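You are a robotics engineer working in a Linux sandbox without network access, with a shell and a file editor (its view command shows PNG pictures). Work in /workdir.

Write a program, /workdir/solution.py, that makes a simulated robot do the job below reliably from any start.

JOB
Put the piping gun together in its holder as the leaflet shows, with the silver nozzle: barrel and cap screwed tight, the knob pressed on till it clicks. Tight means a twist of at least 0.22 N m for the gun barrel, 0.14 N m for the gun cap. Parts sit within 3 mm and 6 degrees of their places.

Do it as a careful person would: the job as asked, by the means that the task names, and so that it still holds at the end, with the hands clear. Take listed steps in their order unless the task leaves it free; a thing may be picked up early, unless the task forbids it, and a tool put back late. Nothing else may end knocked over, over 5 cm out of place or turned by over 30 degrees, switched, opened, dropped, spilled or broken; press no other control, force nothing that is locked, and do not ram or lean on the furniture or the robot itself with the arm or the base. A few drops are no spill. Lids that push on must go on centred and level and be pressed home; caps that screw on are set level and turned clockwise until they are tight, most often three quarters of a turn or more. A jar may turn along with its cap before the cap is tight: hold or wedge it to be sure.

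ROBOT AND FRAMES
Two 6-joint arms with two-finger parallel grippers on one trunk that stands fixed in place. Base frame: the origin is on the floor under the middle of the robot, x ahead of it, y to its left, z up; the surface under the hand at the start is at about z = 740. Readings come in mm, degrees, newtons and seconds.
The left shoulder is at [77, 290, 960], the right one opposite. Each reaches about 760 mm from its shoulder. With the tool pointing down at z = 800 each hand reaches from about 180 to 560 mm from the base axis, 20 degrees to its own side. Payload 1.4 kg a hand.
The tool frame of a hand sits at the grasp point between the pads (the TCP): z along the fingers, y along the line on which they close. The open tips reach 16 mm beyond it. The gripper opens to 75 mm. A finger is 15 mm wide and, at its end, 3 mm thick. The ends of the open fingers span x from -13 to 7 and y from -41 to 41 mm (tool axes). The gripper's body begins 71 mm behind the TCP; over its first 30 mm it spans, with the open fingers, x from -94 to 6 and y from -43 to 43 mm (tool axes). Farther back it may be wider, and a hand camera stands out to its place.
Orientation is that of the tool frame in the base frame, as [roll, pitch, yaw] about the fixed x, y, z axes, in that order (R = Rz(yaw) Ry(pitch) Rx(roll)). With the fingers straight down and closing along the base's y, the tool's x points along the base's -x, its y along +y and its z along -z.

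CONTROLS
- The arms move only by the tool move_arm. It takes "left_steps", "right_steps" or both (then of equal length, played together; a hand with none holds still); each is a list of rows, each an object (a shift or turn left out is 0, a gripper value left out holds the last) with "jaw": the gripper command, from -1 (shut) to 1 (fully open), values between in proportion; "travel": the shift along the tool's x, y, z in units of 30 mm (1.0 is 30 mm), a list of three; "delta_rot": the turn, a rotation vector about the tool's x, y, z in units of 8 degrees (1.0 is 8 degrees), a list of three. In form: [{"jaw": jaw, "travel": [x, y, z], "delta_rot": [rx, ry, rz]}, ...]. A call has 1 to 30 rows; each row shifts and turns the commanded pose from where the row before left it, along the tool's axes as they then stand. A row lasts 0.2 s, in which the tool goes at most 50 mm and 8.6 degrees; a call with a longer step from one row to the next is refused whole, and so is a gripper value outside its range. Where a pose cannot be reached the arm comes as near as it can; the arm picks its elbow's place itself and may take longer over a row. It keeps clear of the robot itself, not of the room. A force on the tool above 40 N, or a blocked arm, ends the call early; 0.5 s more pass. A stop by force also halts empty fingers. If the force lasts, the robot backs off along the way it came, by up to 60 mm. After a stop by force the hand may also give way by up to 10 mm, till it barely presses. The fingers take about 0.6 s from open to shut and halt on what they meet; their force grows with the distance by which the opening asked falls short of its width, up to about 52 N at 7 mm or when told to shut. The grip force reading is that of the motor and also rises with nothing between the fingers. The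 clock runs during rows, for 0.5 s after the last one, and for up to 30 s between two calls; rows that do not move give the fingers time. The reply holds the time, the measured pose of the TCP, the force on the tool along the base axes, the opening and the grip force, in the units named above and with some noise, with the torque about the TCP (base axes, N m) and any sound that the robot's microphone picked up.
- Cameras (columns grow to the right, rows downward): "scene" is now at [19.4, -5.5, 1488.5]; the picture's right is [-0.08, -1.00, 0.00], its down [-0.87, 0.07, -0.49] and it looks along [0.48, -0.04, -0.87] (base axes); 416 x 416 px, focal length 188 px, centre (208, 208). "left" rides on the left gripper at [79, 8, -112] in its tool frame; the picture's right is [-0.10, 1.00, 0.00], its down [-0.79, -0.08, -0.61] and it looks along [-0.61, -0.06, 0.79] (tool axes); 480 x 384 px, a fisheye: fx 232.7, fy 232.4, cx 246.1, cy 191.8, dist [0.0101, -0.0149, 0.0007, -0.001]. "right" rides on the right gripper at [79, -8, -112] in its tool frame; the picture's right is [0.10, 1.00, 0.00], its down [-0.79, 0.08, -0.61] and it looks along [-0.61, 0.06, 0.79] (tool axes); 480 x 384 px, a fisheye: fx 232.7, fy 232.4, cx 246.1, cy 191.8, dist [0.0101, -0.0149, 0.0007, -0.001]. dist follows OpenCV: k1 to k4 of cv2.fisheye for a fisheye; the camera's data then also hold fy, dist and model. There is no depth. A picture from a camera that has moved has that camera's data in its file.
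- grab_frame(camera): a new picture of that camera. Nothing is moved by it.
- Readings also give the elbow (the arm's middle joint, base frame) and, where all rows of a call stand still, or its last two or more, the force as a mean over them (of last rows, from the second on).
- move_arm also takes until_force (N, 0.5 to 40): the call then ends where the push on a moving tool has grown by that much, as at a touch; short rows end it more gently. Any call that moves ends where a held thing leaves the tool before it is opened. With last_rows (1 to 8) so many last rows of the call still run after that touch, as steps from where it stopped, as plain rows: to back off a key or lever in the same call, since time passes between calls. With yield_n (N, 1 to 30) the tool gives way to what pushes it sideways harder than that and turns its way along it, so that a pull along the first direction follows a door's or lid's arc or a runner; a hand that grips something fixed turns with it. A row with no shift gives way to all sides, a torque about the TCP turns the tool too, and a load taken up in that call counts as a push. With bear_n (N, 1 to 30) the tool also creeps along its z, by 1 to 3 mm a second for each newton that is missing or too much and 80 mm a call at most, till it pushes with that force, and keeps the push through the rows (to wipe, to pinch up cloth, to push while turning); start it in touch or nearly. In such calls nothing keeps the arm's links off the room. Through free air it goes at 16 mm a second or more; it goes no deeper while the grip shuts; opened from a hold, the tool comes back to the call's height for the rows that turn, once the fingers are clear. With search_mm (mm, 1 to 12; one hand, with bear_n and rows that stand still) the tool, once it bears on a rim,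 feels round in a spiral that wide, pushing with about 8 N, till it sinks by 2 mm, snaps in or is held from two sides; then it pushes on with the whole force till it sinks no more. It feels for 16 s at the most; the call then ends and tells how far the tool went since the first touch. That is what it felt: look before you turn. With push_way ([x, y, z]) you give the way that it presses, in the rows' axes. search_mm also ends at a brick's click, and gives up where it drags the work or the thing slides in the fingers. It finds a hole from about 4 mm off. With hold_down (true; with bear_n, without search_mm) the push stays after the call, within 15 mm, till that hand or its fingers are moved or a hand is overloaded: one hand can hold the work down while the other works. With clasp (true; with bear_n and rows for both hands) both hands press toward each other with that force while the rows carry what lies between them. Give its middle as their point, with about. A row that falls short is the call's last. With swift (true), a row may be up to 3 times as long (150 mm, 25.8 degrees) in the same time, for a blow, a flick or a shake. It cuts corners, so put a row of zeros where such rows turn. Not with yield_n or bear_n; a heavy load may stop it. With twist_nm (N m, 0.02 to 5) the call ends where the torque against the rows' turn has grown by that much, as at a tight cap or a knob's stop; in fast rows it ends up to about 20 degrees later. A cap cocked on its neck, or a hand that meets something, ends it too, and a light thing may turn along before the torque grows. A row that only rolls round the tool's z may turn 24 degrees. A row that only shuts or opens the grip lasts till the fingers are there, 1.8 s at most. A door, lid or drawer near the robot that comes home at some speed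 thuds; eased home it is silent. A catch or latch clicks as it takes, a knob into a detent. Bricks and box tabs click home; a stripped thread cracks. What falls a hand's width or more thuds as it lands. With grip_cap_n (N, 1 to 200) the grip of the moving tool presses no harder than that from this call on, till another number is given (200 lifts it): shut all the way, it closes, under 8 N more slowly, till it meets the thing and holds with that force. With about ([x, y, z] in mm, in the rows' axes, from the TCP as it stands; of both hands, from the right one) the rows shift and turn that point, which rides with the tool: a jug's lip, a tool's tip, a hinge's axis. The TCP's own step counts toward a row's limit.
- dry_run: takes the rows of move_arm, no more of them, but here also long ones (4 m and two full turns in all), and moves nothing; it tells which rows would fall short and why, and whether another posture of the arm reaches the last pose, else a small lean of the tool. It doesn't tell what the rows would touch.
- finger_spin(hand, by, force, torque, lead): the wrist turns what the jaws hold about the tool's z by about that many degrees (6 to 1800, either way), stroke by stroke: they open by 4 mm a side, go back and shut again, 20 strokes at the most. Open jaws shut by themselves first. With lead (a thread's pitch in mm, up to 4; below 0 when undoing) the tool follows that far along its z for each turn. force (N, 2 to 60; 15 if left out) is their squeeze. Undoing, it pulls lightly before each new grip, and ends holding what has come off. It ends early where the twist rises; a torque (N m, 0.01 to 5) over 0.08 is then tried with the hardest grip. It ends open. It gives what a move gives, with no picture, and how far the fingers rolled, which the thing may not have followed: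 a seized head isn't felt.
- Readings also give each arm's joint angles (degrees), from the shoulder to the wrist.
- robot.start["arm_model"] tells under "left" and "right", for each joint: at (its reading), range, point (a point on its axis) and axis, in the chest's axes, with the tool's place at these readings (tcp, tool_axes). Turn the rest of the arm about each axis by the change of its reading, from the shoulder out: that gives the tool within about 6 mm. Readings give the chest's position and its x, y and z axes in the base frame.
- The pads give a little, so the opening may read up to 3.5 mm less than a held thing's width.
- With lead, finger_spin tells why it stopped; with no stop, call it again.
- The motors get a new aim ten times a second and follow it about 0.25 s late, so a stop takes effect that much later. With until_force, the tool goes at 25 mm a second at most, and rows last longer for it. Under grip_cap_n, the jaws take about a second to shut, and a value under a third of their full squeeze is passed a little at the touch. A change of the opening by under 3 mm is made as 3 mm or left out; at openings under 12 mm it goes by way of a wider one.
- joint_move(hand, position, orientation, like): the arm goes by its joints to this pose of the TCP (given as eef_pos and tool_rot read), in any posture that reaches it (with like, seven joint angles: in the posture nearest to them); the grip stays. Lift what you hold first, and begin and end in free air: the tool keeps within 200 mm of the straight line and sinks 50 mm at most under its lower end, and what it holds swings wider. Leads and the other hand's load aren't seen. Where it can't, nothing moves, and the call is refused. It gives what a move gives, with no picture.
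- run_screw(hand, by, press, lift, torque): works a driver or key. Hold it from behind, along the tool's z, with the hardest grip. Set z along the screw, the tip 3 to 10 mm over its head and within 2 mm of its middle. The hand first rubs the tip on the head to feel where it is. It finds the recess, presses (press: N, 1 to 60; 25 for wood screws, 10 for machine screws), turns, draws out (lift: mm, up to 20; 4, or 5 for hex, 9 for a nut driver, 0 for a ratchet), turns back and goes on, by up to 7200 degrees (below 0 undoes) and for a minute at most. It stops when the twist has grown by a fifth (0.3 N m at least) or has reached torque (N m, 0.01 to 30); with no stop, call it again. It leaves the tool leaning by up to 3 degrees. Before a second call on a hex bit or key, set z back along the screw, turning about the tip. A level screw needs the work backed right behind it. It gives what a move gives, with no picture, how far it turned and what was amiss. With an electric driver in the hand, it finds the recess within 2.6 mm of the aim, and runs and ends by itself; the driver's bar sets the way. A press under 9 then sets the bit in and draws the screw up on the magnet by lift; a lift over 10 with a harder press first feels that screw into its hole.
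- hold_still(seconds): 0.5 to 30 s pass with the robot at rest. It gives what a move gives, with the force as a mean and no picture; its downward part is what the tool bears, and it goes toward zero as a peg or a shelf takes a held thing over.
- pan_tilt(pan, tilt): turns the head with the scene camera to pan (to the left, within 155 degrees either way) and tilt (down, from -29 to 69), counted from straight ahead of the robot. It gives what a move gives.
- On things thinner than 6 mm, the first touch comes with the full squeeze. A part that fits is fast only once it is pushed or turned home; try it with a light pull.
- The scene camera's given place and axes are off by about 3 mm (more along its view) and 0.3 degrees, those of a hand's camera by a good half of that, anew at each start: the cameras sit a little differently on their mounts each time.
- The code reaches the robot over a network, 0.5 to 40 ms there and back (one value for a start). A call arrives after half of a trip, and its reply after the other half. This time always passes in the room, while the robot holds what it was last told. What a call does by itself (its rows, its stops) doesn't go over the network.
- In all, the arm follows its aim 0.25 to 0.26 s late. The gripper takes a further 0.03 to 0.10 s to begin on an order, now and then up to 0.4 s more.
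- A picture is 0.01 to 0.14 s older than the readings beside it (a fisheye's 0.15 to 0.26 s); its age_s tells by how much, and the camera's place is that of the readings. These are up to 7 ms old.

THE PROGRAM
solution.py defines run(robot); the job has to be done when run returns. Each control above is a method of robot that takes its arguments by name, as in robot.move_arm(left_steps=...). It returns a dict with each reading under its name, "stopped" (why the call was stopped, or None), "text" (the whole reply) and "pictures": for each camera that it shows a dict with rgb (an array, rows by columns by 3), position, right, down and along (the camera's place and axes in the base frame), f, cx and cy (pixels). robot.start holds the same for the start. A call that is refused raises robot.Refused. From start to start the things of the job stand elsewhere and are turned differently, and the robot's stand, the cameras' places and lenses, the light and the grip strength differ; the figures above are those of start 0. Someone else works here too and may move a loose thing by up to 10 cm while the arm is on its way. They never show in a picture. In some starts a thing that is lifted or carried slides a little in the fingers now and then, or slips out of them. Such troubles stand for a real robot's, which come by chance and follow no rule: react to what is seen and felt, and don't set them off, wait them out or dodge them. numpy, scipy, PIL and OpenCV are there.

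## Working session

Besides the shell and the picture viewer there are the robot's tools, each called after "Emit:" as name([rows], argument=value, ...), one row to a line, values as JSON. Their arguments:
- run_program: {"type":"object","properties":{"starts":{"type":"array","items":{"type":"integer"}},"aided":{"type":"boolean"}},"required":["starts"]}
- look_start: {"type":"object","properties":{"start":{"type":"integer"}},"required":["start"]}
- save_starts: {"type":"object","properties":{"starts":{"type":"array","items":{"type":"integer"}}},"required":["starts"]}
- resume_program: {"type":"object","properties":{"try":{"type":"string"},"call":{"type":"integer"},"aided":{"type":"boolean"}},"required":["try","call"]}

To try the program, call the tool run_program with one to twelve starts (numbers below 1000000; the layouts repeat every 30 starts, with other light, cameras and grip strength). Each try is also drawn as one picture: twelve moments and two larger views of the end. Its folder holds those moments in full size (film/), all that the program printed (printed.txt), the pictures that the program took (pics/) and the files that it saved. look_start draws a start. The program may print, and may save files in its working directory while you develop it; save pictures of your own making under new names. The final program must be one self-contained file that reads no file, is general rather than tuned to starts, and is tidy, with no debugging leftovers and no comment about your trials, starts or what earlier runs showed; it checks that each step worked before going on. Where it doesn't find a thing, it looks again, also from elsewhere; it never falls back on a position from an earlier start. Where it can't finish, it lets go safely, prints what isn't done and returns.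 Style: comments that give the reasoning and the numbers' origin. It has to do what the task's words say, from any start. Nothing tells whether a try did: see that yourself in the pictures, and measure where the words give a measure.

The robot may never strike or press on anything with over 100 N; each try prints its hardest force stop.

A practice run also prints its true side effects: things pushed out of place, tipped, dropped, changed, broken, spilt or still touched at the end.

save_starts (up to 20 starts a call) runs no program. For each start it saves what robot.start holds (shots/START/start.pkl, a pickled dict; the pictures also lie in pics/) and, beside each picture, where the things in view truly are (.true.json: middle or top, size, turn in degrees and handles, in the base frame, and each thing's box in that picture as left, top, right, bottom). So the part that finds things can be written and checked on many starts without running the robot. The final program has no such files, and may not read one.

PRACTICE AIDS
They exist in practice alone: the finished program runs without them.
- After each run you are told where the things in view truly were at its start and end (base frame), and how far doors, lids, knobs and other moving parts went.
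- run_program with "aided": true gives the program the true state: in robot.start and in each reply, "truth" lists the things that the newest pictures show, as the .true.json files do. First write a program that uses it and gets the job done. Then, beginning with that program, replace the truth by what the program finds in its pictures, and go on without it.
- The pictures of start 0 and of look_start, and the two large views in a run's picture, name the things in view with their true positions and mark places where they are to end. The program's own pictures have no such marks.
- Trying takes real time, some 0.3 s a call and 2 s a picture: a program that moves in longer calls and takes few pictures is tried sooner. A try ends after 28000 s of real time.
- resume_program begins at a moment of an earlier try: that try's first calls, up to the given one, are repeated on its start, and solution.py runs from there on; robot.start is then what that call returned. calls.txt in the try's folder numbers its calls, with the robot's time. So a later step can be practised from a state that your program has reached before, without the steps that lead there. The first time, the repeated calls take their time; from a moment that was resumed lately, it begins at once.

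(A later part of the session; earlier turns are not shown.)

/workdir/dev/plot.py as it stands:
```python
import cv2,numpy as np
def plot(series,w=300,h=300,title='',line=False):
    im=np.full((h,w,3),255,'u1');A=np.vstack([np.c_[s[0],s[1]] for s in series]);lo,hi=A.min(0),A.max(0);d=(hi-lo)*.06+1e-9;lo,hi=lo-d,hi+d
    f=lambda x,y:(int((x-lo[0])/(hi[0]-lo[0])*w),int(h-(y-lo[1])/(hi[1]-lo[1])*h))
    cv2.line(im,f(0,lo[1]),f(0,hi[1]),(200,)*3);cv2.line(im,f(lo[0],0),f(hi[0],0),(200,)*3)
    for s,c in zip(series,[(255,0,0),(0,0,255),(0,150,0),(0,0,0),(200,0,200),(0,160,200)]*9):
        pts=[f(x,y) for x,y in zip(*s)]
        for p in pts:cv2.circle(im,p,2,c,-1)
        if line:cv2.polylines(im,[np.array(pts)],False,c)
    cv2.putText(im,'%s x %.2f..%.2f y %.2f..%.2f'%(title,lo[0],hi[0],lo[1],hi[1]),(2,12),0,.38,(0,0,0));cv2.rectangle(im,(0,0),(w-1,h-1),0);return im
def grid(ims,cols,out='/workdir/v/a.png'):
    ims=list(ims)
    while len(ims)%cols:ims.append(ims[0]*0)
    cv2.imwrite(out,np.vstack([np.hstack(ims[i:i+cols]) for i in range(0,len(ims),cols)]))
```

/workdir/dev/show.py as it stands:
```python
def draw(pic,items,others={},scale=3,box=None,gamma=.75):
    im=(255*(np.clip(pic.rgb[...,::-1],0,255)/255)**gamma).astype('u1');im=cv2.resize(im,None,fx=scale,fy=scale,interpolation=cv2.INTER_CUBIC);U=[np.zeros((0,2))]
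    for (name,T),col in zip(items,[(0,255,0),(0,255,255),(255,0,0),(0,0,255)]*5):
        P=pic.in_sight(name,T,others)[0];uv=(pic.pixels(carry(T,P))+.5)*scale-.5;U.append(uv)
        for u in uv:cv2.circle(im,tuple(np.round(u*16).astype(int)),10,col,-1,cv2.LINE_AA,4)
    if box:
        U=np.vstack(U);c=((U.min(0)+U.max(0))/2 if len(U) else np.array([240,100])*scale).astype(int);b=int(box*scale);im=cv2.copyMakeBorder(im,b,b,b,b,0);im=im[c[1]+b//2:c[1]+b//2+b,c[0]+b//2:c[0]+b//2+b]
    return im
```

```bash
cd /workdir && sed -n 331,620p src/80_job.py; cat src/90_run.py; cat build.sh; cat dev/hooks.py
```

```text
        tips = [(x, y, 16) for x in (-2, 7) for y in np.array([-1, 1]) * (opening(name) / 2 + 3)]
        lift = np.maximum(0, TABLE + 2 - carry(tools, tips)[..., 2].min(1))
        tools = shift(np.outer(lift, Z)) @ tools
        cost = self.bench.costs(arm, tools, 45, opening(name), (name, "table"))
        return tools, np.where(lift < 5, cost + 3 * np.abs(tools[:, 2, 1]) + lift / 3, np.inf)

    def approaches(self, arm, name, held):
        """Tool poses that hold the part at rest on the gun, and what it costs to get there."""
        part = PARTS[name]
        tools = self.home(part.rest) @ spins(name) @ inverse(held)
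        return tools, self.bench.costs(arm, tools, part.clear + 20 - part.rest, part.width + 14,
                                       ("holder", name, *self.done))

    def direct_grip(self, name, pose):
        """The (arm, tool pose) that best takes a part from this pose to the gun, or None."""
        options = []
        for arm in self.arms:
            for pitch in PITCHES:
                tools, cost = self.grips(arm, name, pose, pitch)
                if np.any(cost < np.inf):
                    tool = tools[cost.argmin()]
                    onward = self.approaches(arm, name, inverse(tool) @ pose)[1].min()
                    options.append((-cost.min() - onward - abs(pitch - 20) / 35, arm, tool))
        options = [option for option in options if option[0] > -np.inf]
        return best(options)[1:] if options else None

    def parking(self, arm, name, held):
        """A pose on the table to which this grip takes the part, and from which another takes it home."""
        options = []
        for spot in self.bench.free_spots(name, (330, 150 * arm.side)):
            for way in resting_poses(name, 30):
                if way[2, 2] > -.7 and (is_lying(way) or name != "nozzle"):
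                    poses = shift(*spot, 0) @ way @ spins(name)
                    poses = poses[(poses @ inverse(held))[:, 2, 2] < -.6]
                    if len(poses):
                        cost = self.bench.costs(arm, poses @ inverse(held), 45, opening(name), (name, "table"))
                        cost += 6 * np.abs((poses @ inverse(held))[:, 2, 1]) + is_lying(way)
                        options.append((-cost.min(), poses[cost.argmin()]))
        for merit, pose in ranked(options)[:12]:
            if merit > -np.inf and self.direct_grip(name, pose):
                return pose
        return None

    def turning_grip(self, name):
        """A grip with which a part can at least be put down in a better way."""
        pose, options = self.places[name], []
        for arm in self.arms:
            for pitch in range(-165, 181, 15):
                tools, cost = self.grips(arm, name, pose, pitch)
                if np.any(cost < np.inf):
                    options.append((-cost.min() - abs(pitch) / 90, arm, tools[cost.argmin()]))
        for _, arm, tool in ranked(options)[:12]:
            if self.parking(arm, name, inverse(tool) @ pose) is not None:
                return arm, tool
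        raise Trouble(f"the {name} lies where no grip takes it")

    # ---- picking and placing

    def pick(self, name):
        part = PARTS[name]
        arm, tool = self.direct_grip(name, self.places[name]) or self.turning_grip(name)
        self.travel(arm, shift(0, 0, 45) @ tool, opening(name))
        # It may be moved while the hand is on its way, so it is measured again at the last moment.
        for height in (18, 0):
            before = self.places[name]
            fit = self.fit_at_rest(arm.look(), name, before, 6)
            if fit.score < .45:
                raise Trouble(f"the {name} is no longer there")
            self.places[name] = fit.pose
            tool = shift(carry(fit.pose, Z * part.hold) - carry(before, Z * part.hold)) @ tool
            if height:
                arm.slide(shift(0, 0, height) @ tool)
        arm.push(arm.miss(tool, PINCH) * (.8, .8, 1) + Z, rows=4)
        arm.settle(tool, within=1, height=1.2)
        arm.close(SQUEEZE)
        if abs(arm.width - part.width) > 5:
            raise Trouble(f"the fingers have not got the {name}")
        held = inverse(arm.tool) @ self.places.pop(name)
        arm.holds, arm.held = name, shift(-Y * carry(held, Z * part.hold)[1]) @ held
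        arm.rise(45)
        self.measure_load(arm, arm.look())
        return arm

    def let_go(self, arm):
        name = arm.holds
        arm.open(PARTS[name].width + 14)
        self.places[name], arm.holds = arm.load, None
        arm.rise(45)

    def put_down(self, arm):
        name = arm.holds
        pose = self.parking(arm, name, arm.held)
        if pose is None:
            raise Trouble(f"there is no place to put the {name} down")
        self.travel(arm, shift(0, 0, 45) @ pose @ inverse(arm.held))
        self.measure_load(arm, arm.look())
        arm.slide(shift(0, 0, 10) @ pose @ inverse(arm.held))
        arm.sink(pose @ inverse(arm.held), PINCH, 99, 2)
        self.let_go(arm)

    def tool_for(self, arm, z):
        """The tool's pose that has the held part on the gun's axis, with the least turn."""
        spin = heading((inverse(self.home(z)) @ arm.load)[:3, 0])
        if arm.holds == "collar":
            spin -= wrap(spin, 60)
        return self.home(z) @ turn(2, spin) @ inverse(arm.held)

    def take_aim(self, arm, z):
        """One picture gives both the holder and the held part, so the arm's own errors drop out."""
        arm.slide(self.tool_for(arm, z))
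        picture = arm.look()
        self.check_on_holder(arm, picture)
        self.measure_load(arm, picture)

    def put_on(self, arm):
        name, part = arm.holds, PARTS[arm.holds]
        tools, cost = self.approaches(arm, name, arm.held)
        if cost.min() == np.inf:
            self.put_down(arm)
            raise Trouble(f"the {name} has to be taken anew")
        self.travel(arm, shift(0, 0, part.clear + 20 - part.rest) @ tools[cost.argmin()])
        self.take_aim(arm, part.clear + 14)
        # If it lands on a rim, it is tried again a little aside: the chamfers catch about 1.5 mm.
        for aside in ((0, 0), (0, 0), (1.4, 0), (-1.4, 0), (0, 1.4), (0, -1.4)):
            self.take_aim(arm, part.entry + 8)
            tool, foot = shift(*aside, 0) @ self.tool_for(arm, part.rest), arm.held[:3, 3]
            gap = arm.sink(tool, foot, part.entry - part.rest - 3, 3.5)
            for radius in (2.5, 5):
                if gap > 3.5:
                    arm.rub(radius)
                    arm.relax()
                    gap = arm.sink(tool, foot, part.entry - part.rest - 3, 3.5)
            if gap <= 3.5 or name == "nozzle" and gap < 9:
                self.let_go(arm)
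                return
            arm.relax()
            arm.rise(max(0, part.entry + 8 - part.rest - gap))
        arm.rise(part.clear + 12 - part.entry)
        self.put_down(arm)
        raise Trouble(f"the {name} does not go in")

    # ---- fastening

    def plan_stroke(self, name):
        """The arm, and its poses 7.5 degrees apart, for the longest easy turn of a part on the gun."""
        options, hold = [], {"barrel": 76, "cap": 11.5, "knob": 15}[name]
        for arm in self.arms:
            azimuth = heading(self.places["holder"][:3, 3] - SHOULDER * [1, arm.side, 1])
            for pitch in (15, 25, 35, 45):
                tools = (shift(self.home(PARTS[name].seat)[:3, 3])
                         @ turn(2, azimuth - np.arange(-90, 91, 7.5)) @ grip(hold, pitch))
                cost = self.bench.costs(arm, tools, 8, opening(name), (name, *self.done))
                above = self.bench.costs(arm, tools, 40, opening(name), (name, *self.done))
                labels, count = ndimage.label(cost < 4)
                for run in (labels == k + 1 for k in range(count)):
                    if above[run].min() < np.inf:
                        merit = run.sum() - pitch / 6 - above[run].min() + (np.abs(arm.q - PARKED).max() > 3)
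                        options.append((merit, arm, tools[run], above[run].argmin()))
        if not options:
            raise Trouble(f"no hand reaches the {name} on the gun")
        return best(options)[1:]

    def twist(self, arm):
        """N m against a clockwise turn: the lesser of what the motors and what their lag tell.

        Turning freely they show 0.07 N m and 0.7 degrees; a degree more takes 0.155 N m or over.
        """
        lever = (arm.tool - self.places["holder"])[:3, 3] / 1000
        felt = (arm.reading("wrist_torque") + np.cross(lever, arm.reading("contact_force")))[2]
        lag = wrap(heading(arm.tool[:3, 1]) - heading(arm.model.tool(arm.aim)[:3, 1]))
        return min(felt - .07, .155 * (lag - .7))

    def swing_round(self, start, first, last):
        """Poses from one clockwise angle about the gun's axis to another, a row apart."""
        axis = shift(self.places["holder"][:3, 3])
        angles = np.linspace(first, last, int(abs(last - first) / 7.6) + 2)[1:]
        return axis @ turn(2, -angles) @ inverse(axis) @ start

    def stroke(self, arm, name, start, sweep, step, squeeze, limit):
        """Grips and turns a part until the sweep ends or the twist passes the limit, and lets go."""
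        arm.settle(start, within=1.5, height=2.5, tries=3)
        arm.close(squeeze)
        if abs(arm.width - PARTS[name].width) > 5:
            raise Trouble(f"the fingers have not got the {name}")
        angle = twist = 0
        while angle < sweep and twist < limit:
            # The hand follows the thread down and bears on it with 2 N, so that it takes.
            drop, ahead = arm.miss(start, PINCH)[2] + TRAIL, min(sweep, angle + step)
            arm.follow(shift(0, 0, -drop) @ self.swing_round(start, angle, ahead), arm.give(-2 * Z, PINCH))
            angle, twist = ahead, self.twist(arm)
        arm.open(PARTS[name].width + 16)
        return angle, twist

    def screw(self, arm, name, tools, middle):
        """Runs it down with a grip so light that the pads slip at the stop, then tightens it slowly."""
        part, sweep = PARTS[name], 7.5 * (len(tools) - 1)
        angle, left, snug = 7.5 * middle, 1.5 * 360 * (part.rest - part.seat) / THREAD_LEAD, False
        while left > 0:
            arm.follow(self.swing_round(tools[0], angle, 0))
            if snug:
                angle, twist = self.stroke(arm, name, tools[0], min(sweep, 50), 2, 45, part.twist)
            else:
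                angle, twist = self.stroke(arm, name, tools[0], sweep, 45, 18, .12)
            if snug and twist >= part.twist:
                arm.follow(self.swing_round(tools[0], angle, 7.5 * middle))
                return
            left, snug = left - angle, twist >= .12
        raise Trouble(f"the {name}'s thread does not take")

    def press(self, arm, tool):
        """Pushes the knob down the rod, 2 N harder each time, until it is heard to click."""
        arm.settle(tool, within=1, height=1.5)
        arm.close(200)
        start = arm.q
        for force in range(4, 31, 2):
            arm.play([start + arm.give(-force * Z, PINCH)] * 2)
            if any(sound in arm.reply.get("heard", "") for sound in ("snap", "click")):
                arm.open(PARTS["knob"].width + 16)
                return
        raise Trouble("the knob does not click")

    def fasten(self, name):
        arm, tools, middle = self.plan_stroke(name)
        self.travel(arm, shift(0, 0, 40) @ tools[middle], opening(name))
        self.check_on_holder(arm, arm.look())
        arm.slide(tools[middle])
        if name == "knob":
            self.press(arm, tools[middle])
        else:
            self.screw(arm, name, tools, middle)
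        arm.rise(40)
        return arm

    # ---- the steps in their order

    def recover(self, name):
        """After a trouble: notes a lost load, opens empty fingers and takes the hands up."""
        for arm in self.arms:
            if np.abs(arm.q - PARKED).max() > 3:
                if arm.holds:
                    arm.play([arm.q] * 3)
                    if abs(arm.width - PARTS[name].width) > 5:
                        self.places[name], arm.holds = arm.load, None
                if not arm.holds:
                    arm.open(opening(name))
                on_gun = arm.holds and self.off_axis(arm.load) < 15
                arm.rise(max(10, TABLE + PARTS[name].clear + 20 - arm.load[2, 3]) if on_gun else 45)

    def add(self, name):
        part = PARTS[name]
        loose = part.seat + 2.5 if name == "nozzle" else part.rest + 4
        arm = next((arm for arm in self.arms if arm.holds), None)
        if arm or name not in self.places or self.off_axis(self.places[name]) > 40 or not self.confirm(name, loose):
            if not arm:
                self.find(name)
                arm = self.pick(name)
            self.put_on(arm)
            if not self.confirm(name, loose, arm):
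                raise Trouble(f"the {name} does not sit on the gun")
        if part.twist or name == "knob":
            if not self.confirm(name, part.seat + 2.5, self.fasten(name)):
                raise Trouble(f"the {name} is not home")
        self.places[name] = self.home(part.seat)
        self.done.append(name)

    def assemble(self):
        self.first_survey()
        for arm in self.arms:
            self.calibrate(arm)
        for name in PARTS:
            for attempt in range(10):
                try:
                    if attempt:
                        self.recover(name)
                    self.add(name)
                    print(f"The {name} is in place.")
                    break
                except (Trouble, self.robot.Refused) as trouble:
                    print(f"Trouble: {trouble}.")
            else:
                raise Trouble(f"the {name} could not be fitted")

    def withdraw(self):
        for arm in self.arms:
            if arm.holds:
                self.put_down(arm)
        for arm in self.arms:
            self.park(arm)


def run(robot):
    job = Job(robot)
    for step in (job.assemble, job.withdraw):
        try:
            step()
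        except (Trouble, robot.Refused) as trouble:
            print(f"Stopped: {trouble}.")
    left = [name for name in PARTS if name not in job.done]
    print(f"Not done: {', '.join(left)}." if left else "The piping gun is put together.")
#!/bin/bash
# usage: build.sh [exp file | final]
cd /workdir
cat src/[1-8]*.py dev/show.py > dev/lib.py
if [ "$1" = final ]; then cat src/*.py > solution.py
elif [ -n "$1" ]; then cat src/[0-8]*.py $1 dev/show.py dev/hooks.py > solution.py
else cat src/*.py dev/show.py dev/hooks.py > solution.py; fi
python -c "import solution"


# ======== dev hooks
import pickle,time,os,zlib
np.set_printoptions(precision=2,suppress=True,linewidth=220)
LOG=[];PICS={};CUR={'n':0,'t':0,'arm':None,'truth':None}
TRUE=dict(collar='gun collar',nozzle='round nozzle',barrel='gun barrel',plunger='gun plunger',cap='gun cap',sleeve='dose sleeve',knob='gun knob')
def say(*a): print('[%d %.0f]'%(CUR['n'],CUR['t']),*[('%.2f'%x if isinstance(x,float) else x) for x in a],flush=True)
class Spy:
    def __init__(s,r): s._r=r;s.start=r.start;s.Refused=r.Refused
    def __getattr__(s,k):
        f=getattr(s._r,k)
        def g(**kw):
            r=f(**kw);CUR['n']+=1;CUR['t']=r.get('t',CUR['t'])
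            if k=='grab_frame':CUR['truth']=r.get('truth');CUR['pic']=r['pictures'][kw['camera']];PICS[CUR['n']]=dict(CUR['pic'],truth=CUR['truth'],camera=kw['camera'])
            x={a:b for a,b in r.items() if not a.startswith(('left_','right_','chest','head','right joints','left joints')) and a not in('t','text','pictures','truth','stopped','taken')}
            if x or r.get('stopped'):say('!!',k,r.get('stopped'),x)
            elif k=='move_arm' and not r['text'].startswith('t:'):say('!! text',r['text'].split('\nt:')[0][:300])
            return r
        return g
def truth_of(name):
    t=CUR['truth'];t=t['things'] if isinstance(t,dict) and 'things' in t else t
    for x in t or ():
        if x['name']==TRUE.get(name):return '%s yaw %s tilt %s'%(x['centre'],x['yaw'],x['tilt'])
    return ''
_fit=Picture.fit
def fit(s,name,guess,doubt,others,*a,**k):
    f=_fit(s,name,guess,doubt,others,*a,**k)
    if s.dist is not None:
        d=amounts(inverse(guess)@f.pose)
        say('  fit',name,f.score,'d',d,'mid',middle_of(name,f.pose).round(1),'tilt %.1f'%angle_between(f.pose[:3,2],Z),truth_of(name))
        LOG.append(dict(kind='fit',n=CUR['n'],name=name,guess=guess,doubt=doubt,others=dict(others),pose=f.pose,score=f.score,cam=s.pose,usable=zlib.compress(s.usable.tobytes())))
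    return f
Picture.fit=fit
_play=Arm.play
def play(s,aims,width=None,**k):
    try:_play(s,aims,width,**k)
    finally:
        T=s.load if s.holds else s.tool@shift(PINCH);H=CUR.get('job') and CUR['job'].places.get('holder')
        LOG.append(dict(kind='move',n=CUR['n'],t=CUR['t'],arm=s.name,q=s.q,aim=s.aim,tool=s.tool,holds=s.holds,held=s.held,F=s.reading('contact_force'),M=s.reading('wrist_torque'),w=s.width))
        if H is not None and H is not False and s.holds and norm((inverse(H)@T)[:2,3])<15:
            L=inverse(H)@T;e=s.lead(s.held[:3,3])
            say('   .',s.holds,L[:3,3].round(1),'tilt',np.degrees(L[:2,2]).round(1),'spin %.1f'%heading(L[:3,0]),'lead',e.round(1),'F',s.reading('contact_force'),'Mz',s.reading('wrist_torque')[2],'w',s.width,s.reading('grip_force'))
Arm.play=play
def traced(cls,names):
    for n in names:
        if hasattr(cls,n):
            def mk(f,n):
                def g(s,*a,**k):
                    say('>',n,*[x.name if isinstance(x,Arm) else x for x in a if isinstance(x,(str,Arm,int,float))])
                    if n=='add':snap()
                    try:
                        r=f(s,*a,**k)
                        if isinstance(r,(bool,np.bool_)):say('<',n,r)
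                        if n=='stroke':say('<',n,*r)
                        return r
                    except Trouble as e:say('<',n,'TROUBLE',e);raise
                return g
            setattr(cls,n,mk(getattr(cls,n),n))
traced(Job,'first_survey survey calibrate inspect find pick put_on put_down let_go fasten stroke press confirm recover add turning_grip'.split());traced(Arm,['rub'])
_tw=Job.twist
def tw(s,arm):
    t=_tw(s,arm);say('   twist',t,'Mz',arm.reading('wrist_torque')[2],'yaw %.1f'%heading(arm.tool[:3,1]),'lag %.1f'%wrap(heading(arm.tool[:3,1])-heading(arm.model.tool(arm.aim)[:3,1])),carry(inverse(s.places['holder'])@arm.tool,PINCH).round(1),arm.reading('contact_force'),arm.width,arm.reading('grip_force'));return t
Job.twist=tw
_sink=Arm.sink
def sink(s,tool,point,creep,force):
    g=_sink(s,tool,point,creep,force);m=-s.miss(tool,point);c=s.model.camera(s.q)[0][:3,3]-carry(s.tool,point);c=unit(c*[1,1,0])
    say('  sink',s.holds,s.name,'gap',g,'away %.2f side %.2f'%(-m@c,m@np.cross(Z,c)),'pitch %.0f'%angle_between(s.tool[:3,2],-Z),'Fz',s.reading('contact_force')[2]);return g
Arm.sink=sink
_ml=Job.measure_load
def ml(s,arm,pic):
    h=arm.held;_ml(s,arm,pic);d=amounts(shift(-PINCH)@arm.held@inverse(h)@shift(PINCH));say('  load',arm.holds,'moved',d.round(1),'SLID' if norm(d[:3])>2.5 or norm(d[3:])>3 else '')
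Job.measure_load=ml
def snap(tag=''):
    j=CUR['job'];say('SNAP',tag)
    pickle.dump(dict(job={k:v for k,v in j.__dict__.items() if k not in('robot','arms','bench','places')},bench=j.bench.__dict__,arms=[{**{k:v for k,v in a.__dict__.items() if k not in('robot','model','reply')},'reply':{k:v for k,v in a.reply.items() if k!='pictures'},'model':a.model.__dict__} for a in j.arms]),open('snap%d.pkl'%CUR['n'],'wb'))
def restore(robot,run,n):
    d=pickle.load(open('/workdir/runs/%s/snap%d.pkl'%(run,n),'rb'));j=Job.__new__(Job);j.__dict__.update(d['job']);j.robot=robot;j.bench=Bench();j.bench.__dict__.update(d['bench']);j.places=j.bench.places;j.arms=[]
    for x in d['arms']:
        a=Arm.__new__(Arm);a.__dict__.update(x);a.robot=robot;a.model=Calibration.__new__(Calibration);a.model.__dict__.update(x['model']);j.arms.append(a)
    CUR['job']=j;CUR['n']=n;return j
_init=Job.__init__
def init(s,r):_init(s,r);CUR['job']=s
Job.__init__=init
_run=run
def run(robot):
    t0=time.process_time()
    try:_run(Spy(robot))
    finally:
        say('cpu',time.process_time()-t0);j=CUR['job']
        pickle.dump(dict(log=LOG,pics=PICS,bench=j.bench.__dict__,models=[a.model.__dict__ for a in j.arms]),open('log.pkl','wb'))
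```

```bash
cd /workdir && ./build.sh && cat pr.sh dev/fits.py dev/off.py
```

```text
#!/bin/bash
# pr.sh RUNPREFIX [from] [to]: compact print
d=$(ls -d /workdir/runs/$1* | head -1)
awk -v a=${2:-0} -v b=${3:-99999} '/^\[[0-9]+ /{n=substr($1,2)+0} n>=a&&n<=b' $d/printed.txt | sed 's/  */ /g; s/\[ /[/g; s/ \]/]/g' | cut -c1-${W:-170}
# fits.py RUN lo hi [skip] : best fit of each name in each picture
import sys,glob,pickle,zlib;sys.path.insert(0,'/workdir/dev')
from lib import *
from plot import grid as G
d=glob.glob('/workdir/runs/'+sys.argv[1]+'*')[0];lo,hi=int(sys.argv[2]),int(sys.argv[3]);skip=sys.argv[4] if len(sys.argv)>4 else '@'
D=pickle.load(open(d+'/log.pkl','rb'));B={}
for f in D['log']:
    if f['kind']=='fit' and lo<=f['n']<=hi and f['name'] not in skip and f['score']>B.get((f['n'],f['name']),{'score':-1})['score']:B[f['n'],f['name']]=f
ims=[]
for f in list(B.values())[:20]:
    p=Picture(D['pics'][f['n']]);p.pose=f['cam'];p.usable=np.frombuffer(zlib.decompress(f['usable']),'u1').reshape(p.usable.shape)
    im=draw(p,[(f['name'],f['pose'])],f['others'],1.5,200);cv2.putText(im,'%d %s %.2f'%(f['n'],f['name'],f['score']),(4,16),0,.55,(0,255,255),1);ims.append(cv2.resize(im,(300,300)))
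print(len(B));G(ims,min(5,len(ims)))
import sys,pickle,time;sys.path.insert(0,'/workdir')
import solution as S
from solution import *
def load(run,n):return restore(None,run,n)
```

Emit:
run_program(starts=[0,1,2], aided=true)

```text
start 0: the program ran to its end; ended at 793 s after 537 calls; force stops 0; side effects: none; picture: runs/021_start0/film.png
truly, at the start (base frame, mm): gun collar middle [531.0, 153.0, 752.0], turned -13.0 degrees; round nozzle middle [599.0, 1.0, 757.0], turned -54.0 degrees; gun plunger middle [312.0, -96.0, 807.0], turned -128.0 degrees; dose sleeve middle [398.0, -134.0, 751.0], turned -141.0 degrees; gun barrel middle [290.0, 85.0, 760.0], turned -85.0 degrees; gun cap middle [374.0, -243.0, 749.0], turned 12.0 degrees; gun knob middle [538.0, -53.0, 752.0], turned -97.0 degrees; star nozzle middle [425.0, 154.0, 762.0], turned -90.0 degrees; nozzle block middle [425.0, 190.0, 750.0], turned -90.0 degrees; mill crank middle [340.0, 490.0, 749.0], turned 0.0 degrees
truly, at the end (base frame, mm): gun collar middle [435.0, 0.0, 802.0], turned -32.0 degrees; gun plunger middle [434.0, 1.0, 865.0], turned -131.0 degrees; dose sleeve middle [435.0, 0.0, 902.0], turned -122.0 degrees; gun barrel middle [435.0, 0.0, 840.0], turned 116.0 degrees; gun cap middle [435.0, 0.0, 882.0], turned 38.0 degrees; gun knob middle [434.0, 1.0, 935.0], turned -88.0 degrees; thumb nut middle [330.0, 575.0, 748.0], turned -90.0 degrees; mill crank middle [340.0, 490.0, 749.0], turned 0.0 degrees; thumb nut middle [330.0, 635.0, 748.0], turned -90.0 degrees; long shaft roller middle [453.0, 532.0, 770.0], turned 16.0 degrees; roller rest middle [495.0, 555.0, 747.0], turned -90.0 degrees; short shaft roller middle [537.0, 555.0,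 770.0], turned 1.0 degrees; nozzle block middle [425.0, 190.0, 750.0], turned -90.0 degrees
ob [ -0.7   0.6 191.1] tilt [0.1 0.1] spin 8.9 lead [ 0.2 -0.6  0.8] F [0.9, 0.6, 1.1] Mz -0.01 w 32.30 31.00
[502 744]    . knob [  0.2   0.9 191.4] tilt [-0. -0.] spin 8.9 lead [-0.4 -1.2 -1. ] F [0.5, -0.2, 1.0] Mz -0.02 w 32.30 30.80
[503 745]    . knob [ -1.5  -0.7 185.5] tilt [0.4 0.4] spin 8.9 lead [ 1.3 -0.   3.4] F [0.9, 1.5, 0.5] Mz 0.03 w 32.30 30.50
[504 746]    . knob [  0.1  -0.1 185.1] tilt [0.2 0.2] spin 8.9 lead [ 0.4 -0.3  1.3] F [2.0, 2.6, 0.8] Mz -0.01 w 32.30 30.70
[505 747]    . knob [  0.9   0.5 184.5] tilt [0.  0.1] spin 8.9 lead [-0.4 -0.9 -0.6] F [1.5, 0.6, 3.9] Mz 0.00 w 32.30 30.80
[506 748]    . knob [  1.2   0.8 184.6] tilt [-0.3 -0.2] spin 8.9 lead [-0.7 -1.2 -3.2] F [2.9, 2.0, 3.7] Mz -0.01 w 32.30 30.60
[507 748]    . knob [  0.9   0.5 184.4] tilt [-0.4 -0.3] spin 8.9 lead [-0.4 -0.9 -5.4] F [1.0, 1.2, 3.7] Mz -0.04 w 32.30 30.60
[508 749]    . knob [  1.1   0.6 184.8] tilt [-0.7 -0.5] spin 8.9 lead [-1.6 -1.7 -9.1] F [3.5, 3.1, 4.4] Mz 0.00 w 32.30 30.50
[509 750]    . knob [ -0.4  -0.9 183.5] tilt [ 0.1 -0. ] spin 8.9 lead [ -4.3  -3.4 -14.9] F [-4.9, -4.4, 2.1] Mz 0.01 w 32.30 30.10
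[510 751]    . knob [ -0.1  -1.2 183.1] tilt [ 0.2 -0.2] spin 9.0 lead [ -5.8  -4.1 -19.1] F [-4.2, -3.0, 4.7] Mz -0.04 w 32.30 30.40
[510 751]   sink knob right gap -0.87 away -0.83 side 0.80 pitch 20 Fz 4.70
[510 751] > let_go right
[511 752]    . knob [  0.6  -1.  184.4] tilt [ 0.2 -0.3] spin 9.1 lead [-0.7 -0.2 -1.3] F [-5.2, -3.6, -1.3] Mz -0.05 w 32.30 30.10
[512 753]    . knob [  0.9  -0.8 184.4] tilt [ 0.1 -0.3] spin 9.1 lead [-0.9 -0.3 -1.3] F [-0.4, 0.0, -1.0] Mz -0.05 w 48.30 0.20
[513 755] > confirm knob 188 right
[514 755]   fit holder 0.73 d [ 0.29 -0.01 -0.18 -0.02  0.   -0.02] mid [439.8  -7.3 768.7] tilt 0.0 
[514 755]   fit knob 0.75 d [ 0.36 -0.39 -0.17 -0.09  0.28  0.  ] mid [439.9  -7.7 934.8] tilt 0.3 [435.0, -1.0, 936.0] yaw -88.0 tilt 0
[514 755] < confirm True
[514 755] > fasten knob
[517 767]   fit holder 0.89 d [ 0.35 -0.1   0.04 -0.04 -0.02  0.01] mid [439.9  -7.4 768.9] tilt 0.0 
[518 768] > press left
[532 782] !! move_arm None {'heard': 'snap'}
[535 786] > confirm knob 186.00 left
[536 786]   fit holder 0.85 d [ 0.42 -0.55  0.72 -0.09 -0.06 -0.02] mid [439.9  -7.8 769.6] tilt 0.1 
[536 786]   fit knob 0.77 d [-0.21  0.09  0.28  0.28  0.47  0.  ] mid [439.4  -7.3 934.3] tilt 0.5 [434.0, 1.0, 935.0] yaw -88.0 tilt 0
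[536 786] < confirm True
The knob is in place.
The piping gun is put together.
[537 793] cpu 20.54

start 1: the program ran to its end; ended at 213 s after 113 calls; force stops 0; side effects: none; picture: runs/021_start1/film.png
truly, at the start (base frame, mm): gun collar middle [217.0, 272.0, 752.0], turned 170.0 degrees; round nozzle middle [509.0, -23.0, 757.0], turned 4.0 degrees; gun plunger middle [281.0, -94.0, 807.0], turned -115.0 degrees; dose sleeve middle [270.0, -40.0, 751.0], turned 147.0 degrees; gun barrel middle [463.0, -159.0, 760.0], turned 36.0 degrees; gun cap middle [344.0, -234.0, 749.0], turned 108.0 degrees; gun knob middle [289.0, 146.0, 752.0], turned -38.0 degrees; star nozzle middle [375.0, 204.0, 762.0], turned -90.0 degrees; nozzle block middle [375.0, 240.0, 750.0], turned -90.0 degrees; leaflet middle [697.0, 108.0, 873.0], turned -90.0 degrees
truly, at the end (base frame, mm): gun collar middle [217.0, 272.0, 752.0], turned 170.0 degrees; round nozzle middle [509.0, -23.0, 757.0], turned 4.0 degrees; gun plunger middle [281.0, -94.0, 807.0], turned -115.0 degrees; dose sleeve middle [270.0, -40.0, 751.0], turned 147.0 degrees; gun barrel middle [463.0, -159.0, 760.0], turned 36.0 degrees; gun cap middle [344.0, -234.0, 749.0], turned 108.0 degrees; gun knob middle [289.0, 146.0, 752.0], turned -38.0 degrees; mill crank middle [290.0, 540.0, 749.0], turned 0.0 degrees; thumb nut middle [280.0, 625.0, 748.0], turned -90.0 degrees; thumb nut middle [280.0, 685.0, 748.0], turned -90.0 degrees; long shaft roller middle [403.0, 582.0, 770.0], turned 16.0 degrees; roller rest middle [445.0, 605.0, 747.0], turned -90.0 degrees; short shaft roller middle [487.0, 605.0, 770.0], turned 1.0 degrees; nozzle block middle [375.0, 240.0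, 750.0], turned -90.0 degrees; star nozzle middle [375.0, 204.0, 762.0], turned -90.0 degrees
]   fit collar 0.30 d [ 0.21  0.35  0.1   3.23 -1.88  0.  ] mid [217.7 283.1 764.5] tilt 90.0 [217.0, 272.0, 752.0] yaw 170.0 tilt 0
[104 198]   fit collar 0.19 d [-0.75 -1.34  1.64  0.59 -0.33 -0.02] mid [221.5 278.2 764.5] tilt 90.0 [217.0, 272.0, 752.0] yaw 170.0 tilt 0
[104 198]   fit collar 0.21 d [-0.76 -1.37  1.95  0.84 -0.48 -0.02] mid [221.6 278.5 764.5] tilt 90.0 [217.0, 272.0, 752.0] yaw 170.0 tilt 0
[104 198] < inspect True
[104 198] > pick collar
[104 198] > turning_grip collar
[104 198] < turning_grip TROUBLE the collar lies where no grip takes it
[104 198] < pick TROUBLE the collar lies where no grip takes it
[104 198] < add TROUBLE the collar lies where no grip takes it
Trouble: the collar lies where no grip takes it.
[104 198] > recover collar
[107 202] !! move_arm None {'left hand out of reach, approached as far as the arm can': 'row 3 (row 3: joint 4 at its end (1 is at the shoulder); short by 10.0 mm and 2.0 degrees)'}
[107 202] > add collar
[107 202] SNAP 
[107 202] > find collar
[107 202] > survey
[110 205] > inspect collar
[112 209]   fit collar 0.51 d [ 0.05 -0.47 -0.33 -0.05 -0.09 -3.6 ] mid [219.9 278.  750.7] tilt 0.1 [217.0, 272.0, 752.0] yaw 170.0 tilt 0
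[112 209]   fit collar 0.64 d [-0.8  -0.73  0.44  0.03 -0.04  3.84] mid [219.7 278.1 750.6] tilt 179.9 [217.0, 272.0, 752.0] yaw 170.0 tilt 0
[112 209]   fit collar 0.49 d [ 0.84 -1.13 -0.32 -0.05 -0.09 -3.54] mid [219.9 278.  750.7] tilt 0.1 [217.0, 272.0, 752.0] yaw 170.0 tilt 0
[112 209]   fit collar 0.22 d [-0.27 -0.45  1.43  2.42 -1.39  0.  ] mid [223.  277.  764.5] tilt 90.0 [217.0, 272.0, 752.0] yaw 170.0 tilt 0
[112 209]   fit collar 0.24 d [-0.27 -0.41  0.27 -1.46  0.85  0.01] mid [217.2 283.8 764.5] tilt 90.0 [217.0, 272.0, 752.0] yaw 170.0 tilt 0
[112 209]   fit collar 0.21 d [ 0.57  0.9  -0.33  0.75 -0.46 -0.01] mid [212.8 276.2 764.5] tilt 90.0 [217.0, 272.0, 752.0] yaw 170.0 tilt 0
[112 209]   fit collar 0.17 d [ 0.51  0.85  0.79  0.2  -0.11  0.01] mid [212.9 276.1 764.5] tilt 90.0 [217.0, 272.0, 752.0] yaw 170.0 tilt 0
[112 209] < inspect True
[112 209] > pick collar
[112 209] > turning_grip collar
[112 209] < turning_grip TROUBLE the collar lies where no grip takes it
[112 209] < pick TROUBLE the collar lies where no grip takes it
[112 209] < add TROUBLE the collar lies where no grip takes it
Trouble: the collar lies where no grip takes it.
Stopped: the collar could not be fitted.
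Not done: collar, nozzle, barrel, plunger, cap, sleeve, knob.
[113 213] cpu 17.99

start 2: the program ran to its end; ended at 831 s after 550 calls; force stops 0; side effects: none; picture: runs/021_start2/film.png
truly, at the start (base frame, mm): gun collar middle [373.0, -8.0, 752.0], turned 73.0 degrees; round nozzle middle [576.0, 298.0, 757.0], turned -15.0 degrees; gun plunger middle [437.0, -147.0, 807.0], turned 70.0 degrees; dose sleeve middle [283.0, -126.0, 751.0], turned -35.0 degrees; gun barrel middle [360.0, 206.0, 760.0], turned -125.0 degrees; gun cap middle [573.0, 93.0, 749.0], turned -10.0 degrees; gun knob middle [370.0, -184.0, 752.0], turned -70.0 degrees; mill crank middle [390.0, 490.0, 749.0], turned 0.0 degrees; thumb nut middle [380.0, 575.0, 748.0], turned -90.0 degrees; thumb nut middle [380.0, 635.0, 748.0], turned -90.0 degrees; long shaft roller middle [503.0, 532.0, 770.0], turned 16.0 degrees; roller rest middle [545.0, 555.0, 747.0], turned -90.0 degrees; nozzle block middle [475.0, 190.0, 750.0], turned -90.0 degrees; short shaft roller middle [587.0, 555.0, 770.0], turned 1.0 degrees; star nozzle middle [475.0, 154.0, 762.0], turned -90.0 degrees
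truly, at the end (base frame, mm): gun collar middle [485.0, 0.0, 802.0], turned 28.0 degrees; gun plunger middle [485.0, 1.0, 865.0], turned 88.0 degrees; dose sleeve middle [485.0, 1.0, 902.0], turned -35.0 degrees; gun barrel middle [485.0, 0.0, 840.0], turned 124.0 degrees; gun cap middle [485.0, 0.0, 882.0], turned -62.0 degrees; gun knob middle [485.0, 1.0, 935.0], turned -51.0 degrees; thumb nut middle [380.0, 575.0, 748.0], turned -90.0 degrees; mill crank middle [390.0, 490.0, 749.0], turned 0.0 degrees; thumb nut middle [380.0, 635.0, 748.0], turned -90.0 degrees; long shaft roller middle [503.0, 532.0, 770.0], turned 16.0 degrees; roller rest middle [545.0, 555.0, 747.0], turned -90.0 degrees; short shaft roller middle [587.0, 555.0, 770.0], turned 1.0 degrees
 1.4 191. ] tilt [ 0.  -0.1] spin 19.3 lead [-0.9 -0.6  1. ] F [3.5, 2.9, 2.1] Mz 0.01 w 32.90 32.30
[513 780]    . knob [ -0.8   0.3 188.4] tilt [0.3 0. ] spin 19.3 lead [ 0.2 -0.2  2. ] F [-0.2, -0.8, -0.7] Mz 0.02 w 32.90 32.70
[514 780]    . knob [ -1.1   0.1 185.6] tilt [0.3 0. ] spin 19.3 lead [0.4 0.  2.3] F [0.6, 0.4, -0.4] Mz 0.02 w 32.90 32.20
[515 781]    . knob [ -0.5   0.5 184.6] tilt [ 0.  -0.1] spin 19.3 lead [-0.2 -0.4  0.8] F [2.2, -0.2, 2.3] Mz -0.01 w 32.90 32.30
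[516 782]    . knob [  0.8   1.3 184.5] tilt [-0.2 -0.3] spin 19.3 lead [-1.4 -1.2 -1.5] F [1.5, 0.5, 2.4] Mz -0.04 w 32.90 33.00
[517 782]    . knob [  0.3   0.8 184.4] tilt [-0.5 -0.5] spin 19.3 lead [-1.3 -1.4 -4. ] F [2.2, 0.8, 2.2] Mz 0.00 w 32.90 32.50
[518 783]    . knob [  1.1   1.2 184.5] tilt [-0.7 -0.6] spin 19.2 lead [-2.  -1.7 -6.5] F [1.1, 0.4, 2.4] Mz 0.00 w 32.90 32.70
[519 784]    . knob [ -0.1  -0.1 183.5] tilt [-0.4 -0.3] spin 19.1 lead [ -8.6  -6.5 -15.9] F [0.3, 0.4, 3.1] Mz 0.07 w 32.90 33.00
[520 785]    . knob [ -0.2  -0.2 183.4] tilt [-0.5 -0.3] spin 19.2 lead [-11.6  -8.7 -21.9] F [3.8, 3.1, 5.5] Mz -0.03 w 32.90 32.20
[521 785]    . knob [ -0.7  -0.6 182.9] tilt [-0.4 -0.3] spin 19.2 lead [-15.5 -11.7 -28.5] F [2.0, 0.3, 6.9] Mz 0.00 w 32.90 32.50
[521 785]   sink knob right gap -1.08 away -0.87 side -0.04 pitch 31 Fz 6.90
[521 785] > let_go right
[522 787]    . knob [  0.8   0.5 185. ] tilt [-0.7 -0.6] spin 19.2 lead [-1.4 -1.1 -2.1] F [3.4, 3.1, 1.8] Mz -0.04 w 32.90 32.30
[523 788]    . knob [  1.    0.7 184.8] tilt [-0.7 -0.7] spin 19.2 lead [-1.7 -1.2 -1.9] F [-0.3, -0.1, 0.0] Mz 0.02 w 47.70 0.10
[524 790] > confirm knob 188 right
[525 790]   fit holder 0.72 d [-0.27 -0.26  0.   -0.03  0.02  0.01] mid [488.9  -5.8 768.9] tilt 0.0 
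[525 790]   fit knob 0.70 d [-0.01  0.33 -0.5  -0.22  0.17  0.  ] mid [489.2  -5.2 935.5] tilt 0.3 [485.0, 1.0, 936.0] yaw -51.0 tilt 0
[525 790] < confirm True
[525 790] > fasten knob
[528 803]   fit holder 0.84 d [ 0.36 -0.2  -0.02 -0.03 -0.02  0.02] mid [489.5  -5.7 768.8] tilt 0.0 
[529 804] > press left
[545 819] !! move_arm None {'heard': 'snap'}
[548 825] > confirm knob 186.00 left
[549 825]   fit holder 0.89 d [-0.73  0.5  -0.53  0.07  0.11  0.02] mid [488.5  -5.1 768.3] tilt 0.1 
[549 825]   fit knob 0.74 d [ 0.2   0.03 -0.69  0.44  0.25  0.  ] mid [489.4  -5.6 933.3] tilt 0.5 [485.0, 1.0, 935.0] yaw -51.0 tilt 0
[549 825] < confirm True
The knob is in place.
The piping gun is put together.
[550 831] cpu 21.70
```

```bash
cd /workdir; ./pr.sh 021_start0 | grep -v ' \. \| fit \|twist\|SNAP' | cut -c1-120 | awk '{printf "%s | ", $0} END{print ""}' | sed 's/> stroke [a-z]* [a-z]* //g' | cut -c1-7000
```

```text
[0 0] > first_survey | [6 11] > calibrate left | [20 50] > calibrate right | [34 91] > add collar | [34 91] > find collar | [34 91] > survey | [37 98] > inspect collar | [39 105] < inspect True | [39 105] > pick collar | [50 116] load collar moved [-0.5 -0.3 -0.9 -0.1 -0.4 0.2]  | [50 116] > put_on left | [53 120] load collar moved [0.5 0.2 -0.7 -0.1 0.3 -0.2]  | [55 121] load collar moved [0.1 0. -0.3 -0.2 0.1 -0.]  | [67 130] sink collar left gap 8.07 away 1.18 side 0.54 pitch 21 Fz 6.20 | [67 130] > rub 2.50 | [74 139] sink collar left gap 2.34 away -1.76 side -0.86 pitch 20 Fz 4.30 | [74 139] > let_go left | [77 143] > confirm collar 54 left | [78 143] < confirm True | The collar is in place. | [78 143] > add nozzle | [78 143] > find nozzle | [78 143] > survey | [81 150] > inspect nozzle | [84 159] < inspect True | [84 159] > pick nozzle | [95 169] load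 nozzle moved [-0.2 -0.3 0.1 0.2 0.4 -0.2]  | [95 169] > put_on left | [98 172] load nozzle moved [-0.1 -0. -0.1 -0. 0. 0.]  | [100 173] load nozzle moved [0.1 0. -0. -0.1 0.2 0.1]  | [115 185] sink nozzle left gap -2.29 away 1.94 side -1.55 pitch 41 Fz 4.10 | [115 185] > let_go left | [118 189] > confirm nozzle 24.00 left | [119 189] < confirm True | The nozzle is in place. | [119 189] > add barrel | [119 189] > find barrel | [119 189] > survey | [122 196] > inspect barrel | [124 202] < inspect True | [124 202] > pick barrel | [134 214] load barrel moved [-0.1 -0.2 -0.7 0.1 -0.1 -0.2]  | [134 214] > put_on left | [137 222] load barrel moved [0.1 0.1 0.4 -0. 0.1 0.]  | [139 223] load barrel moved [-0. -0. -0.1 0. -0.1 -0.]  | [154 234] sink barrel left gap -1.66 away 2.18 side 0.18 pitch 71 Fz 4.90 | [154 234] > let_go left | [157 238] > confirm barrel 68 left | [158 238] < confirm True | [158 238] > fasten barrel | [162 246] 180.00 45 18 0.12 | [169 259] < stroke 180.00 -0.02 | [170 265] 180.00 45 18 0.12 | [178 278] < stroke 180.00 -0.08 | [179 283] 180.00 45 18 0.12 | [186 296] < stroke 180.00 -0.09 | [187 301] 180.00 45 18 0.12 | [197 316] < stroke 180.00 -0.06 | [198 321] 180.00 45 18 0.12 | [206 334] < stroke 180.00 -0.05 | [207 340] 180.00 45 18 0.12 | [215 353] < stroke 180.00 -0.12 | [216 358] 180.00 45 18 0.12 | [221 366] < stroke 45 0.29 | [222 368] 50 2 45 0.50 | [233 379] < stroke 16 0.53 | [235 383] > confirm barrel 57.50 left | [236 383] < confirm True | The barrel is in place. | [236 383] > add plunger | [236 383] > find plunger | [236 383] > survey | [239 390] > inspect plunger | [241 396] < inspect True | [241 396] > pick plunger | [250 405] load plunger moved [-0.4 0.3 -1.1 0. -0. -0.]  | [250 405] > put_on right | [253 409] load plunger moved [0.1 -0.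 -0.3 -0.1 -0.1 0.]  | [255 410] load plunger moved [0.2 -0. -0.3 -0. -0.2 0.]  | [267 420] sink plunger right gap 87.35 away -0.08 side 0.29 pitch 30 Fz 7.00 | [267 420] > rub 2.50 | [276 430] sink plunger right gap 86.87 away -0.14 side 0.66 pitch 30 Fz 7.40 | [276 430] > rub 5 | [284 440] sink plunger right gap 87.38 away 0.31 side 0.79 pitch 30 Fz 8.20 | [288 443] load plunger moved [0.2 0. -0.3 -0.1 0.3 0.]  | [307 460] sink plunger right gap 0.07 away 1.14 side 0.02 pitch 31 Fz 4.50 | [307 460] > let_go right | [310 463] > confirm plunger 61.50 right | [311 463] < confirm True | The plunger is in place. | [311 463] > add cap | [311 463] > find cap | [311 463] > survey | [314 471] > inspect cap | [316 474] < inspect True | [316 474] > pick cap | [325 484] load cap moved [-0.7 0.3 -0.3 0.1 -0.2 -0.]  | [325 484] > put_on right | [328 488] load cap moved [-0.1 0. 0.1 0. -0.2 -0.]  | [330 489] load cap moved [0.1 -0. 0.2 -0. -0. 0.]  | [346 502] sink cap right gap -1.19 away -0.75 side 0.60 pitch 20 Fz 5.60 | [346 502] > let_go right | [349 506] > confirm cap 146 right | [350 506] < confirm True | [350 506] > fasten cap | [355 524] 180.00 45 18 0.12 | [362 537] < stroke 180.00 -0.05 | [363 542] 180.00 45 18 0.12 | [370 555] < stroke 180.00 -0.13 | [371 561] 180.00 45 18 0.12 | [379 574] < stroke 180.00 -0.08 | [380 579] 180.00 45 18 0.12 | [390 594] < stroke 180.00 -0.08 | [391 599] 180.00 45 18 0.12 | [400 613] < stroke 180.00 -0.11 | [401 618] 180.00 45 18 0.12 | [410 633] < stroke 180.00 0.07 | [411 638] 180.00 45 18 0.12 | [417 647] < stroke 45 0.31 | [418 649] 50 2 45 0.36 | [425 656] < stroke 6 0.58 | [427 661] > confirm cap 135.50 left | [428 661] < confirm True | The cap is in place. | [428 661] > add sleeve | [428 661] > find sleeve | [428 661] > survey | [431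 669] > inspect sleeve | [433 673] < inspect True | [433 673] > pick sleeve | [444 684] load sleeve moved [-0.1 0.3 -0.2 0.5 -0.3 -0.2]  | [444 684] > put_on right | [447 688] load sleeve moved [-0.1 -0. -0.1 -0. 0.2 0.]  | [449 689] load sleeve moved [0.1 -0. -0. 0. 0.1 -0.]  | [465 702] sink sleeve right gap -0.16 away 0.08 side 0.96 pitch 21 Fz 4.10 | [465 702] > let_go right | [468 706] > confirm sleeve 155 right | [469 706] < confirm True | The sleeve is in place. | [469 706] > add knob | [469 706] > find knob | [469 706] > survey | [472 713] > inspect knob | [474 719] < inspect True | [474 719] > pick knob | [490 734] load knob moved [-1.3 0.2 -0.6 0. 0.5 0.]  | [490 734] > put_on right | [493 738] load knob moved [-0.2 0. 0.3 -0. -0.1 0.]  | [495 739] load knob moved [-0.1 0. 0.1 -0. 0. 0.]  | [510 751] sink knob right gap -0.87 away -0.83 side 0.80 pitch 20 Fz 4.70 | [510 751] > let_go right | [513 755] > confirm knob 188 right | [514 755] < confirm True | [514 755] > fasten knob | [518 768] > press left | [532 782] !! move_arm None {'heard': 'snap'} | [535 786] > confirm knob 186.00 left | [536 786] < confirm True | The knob is in place. | The piping gun is put together. | [537 793] cpu 20.54 | 
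```

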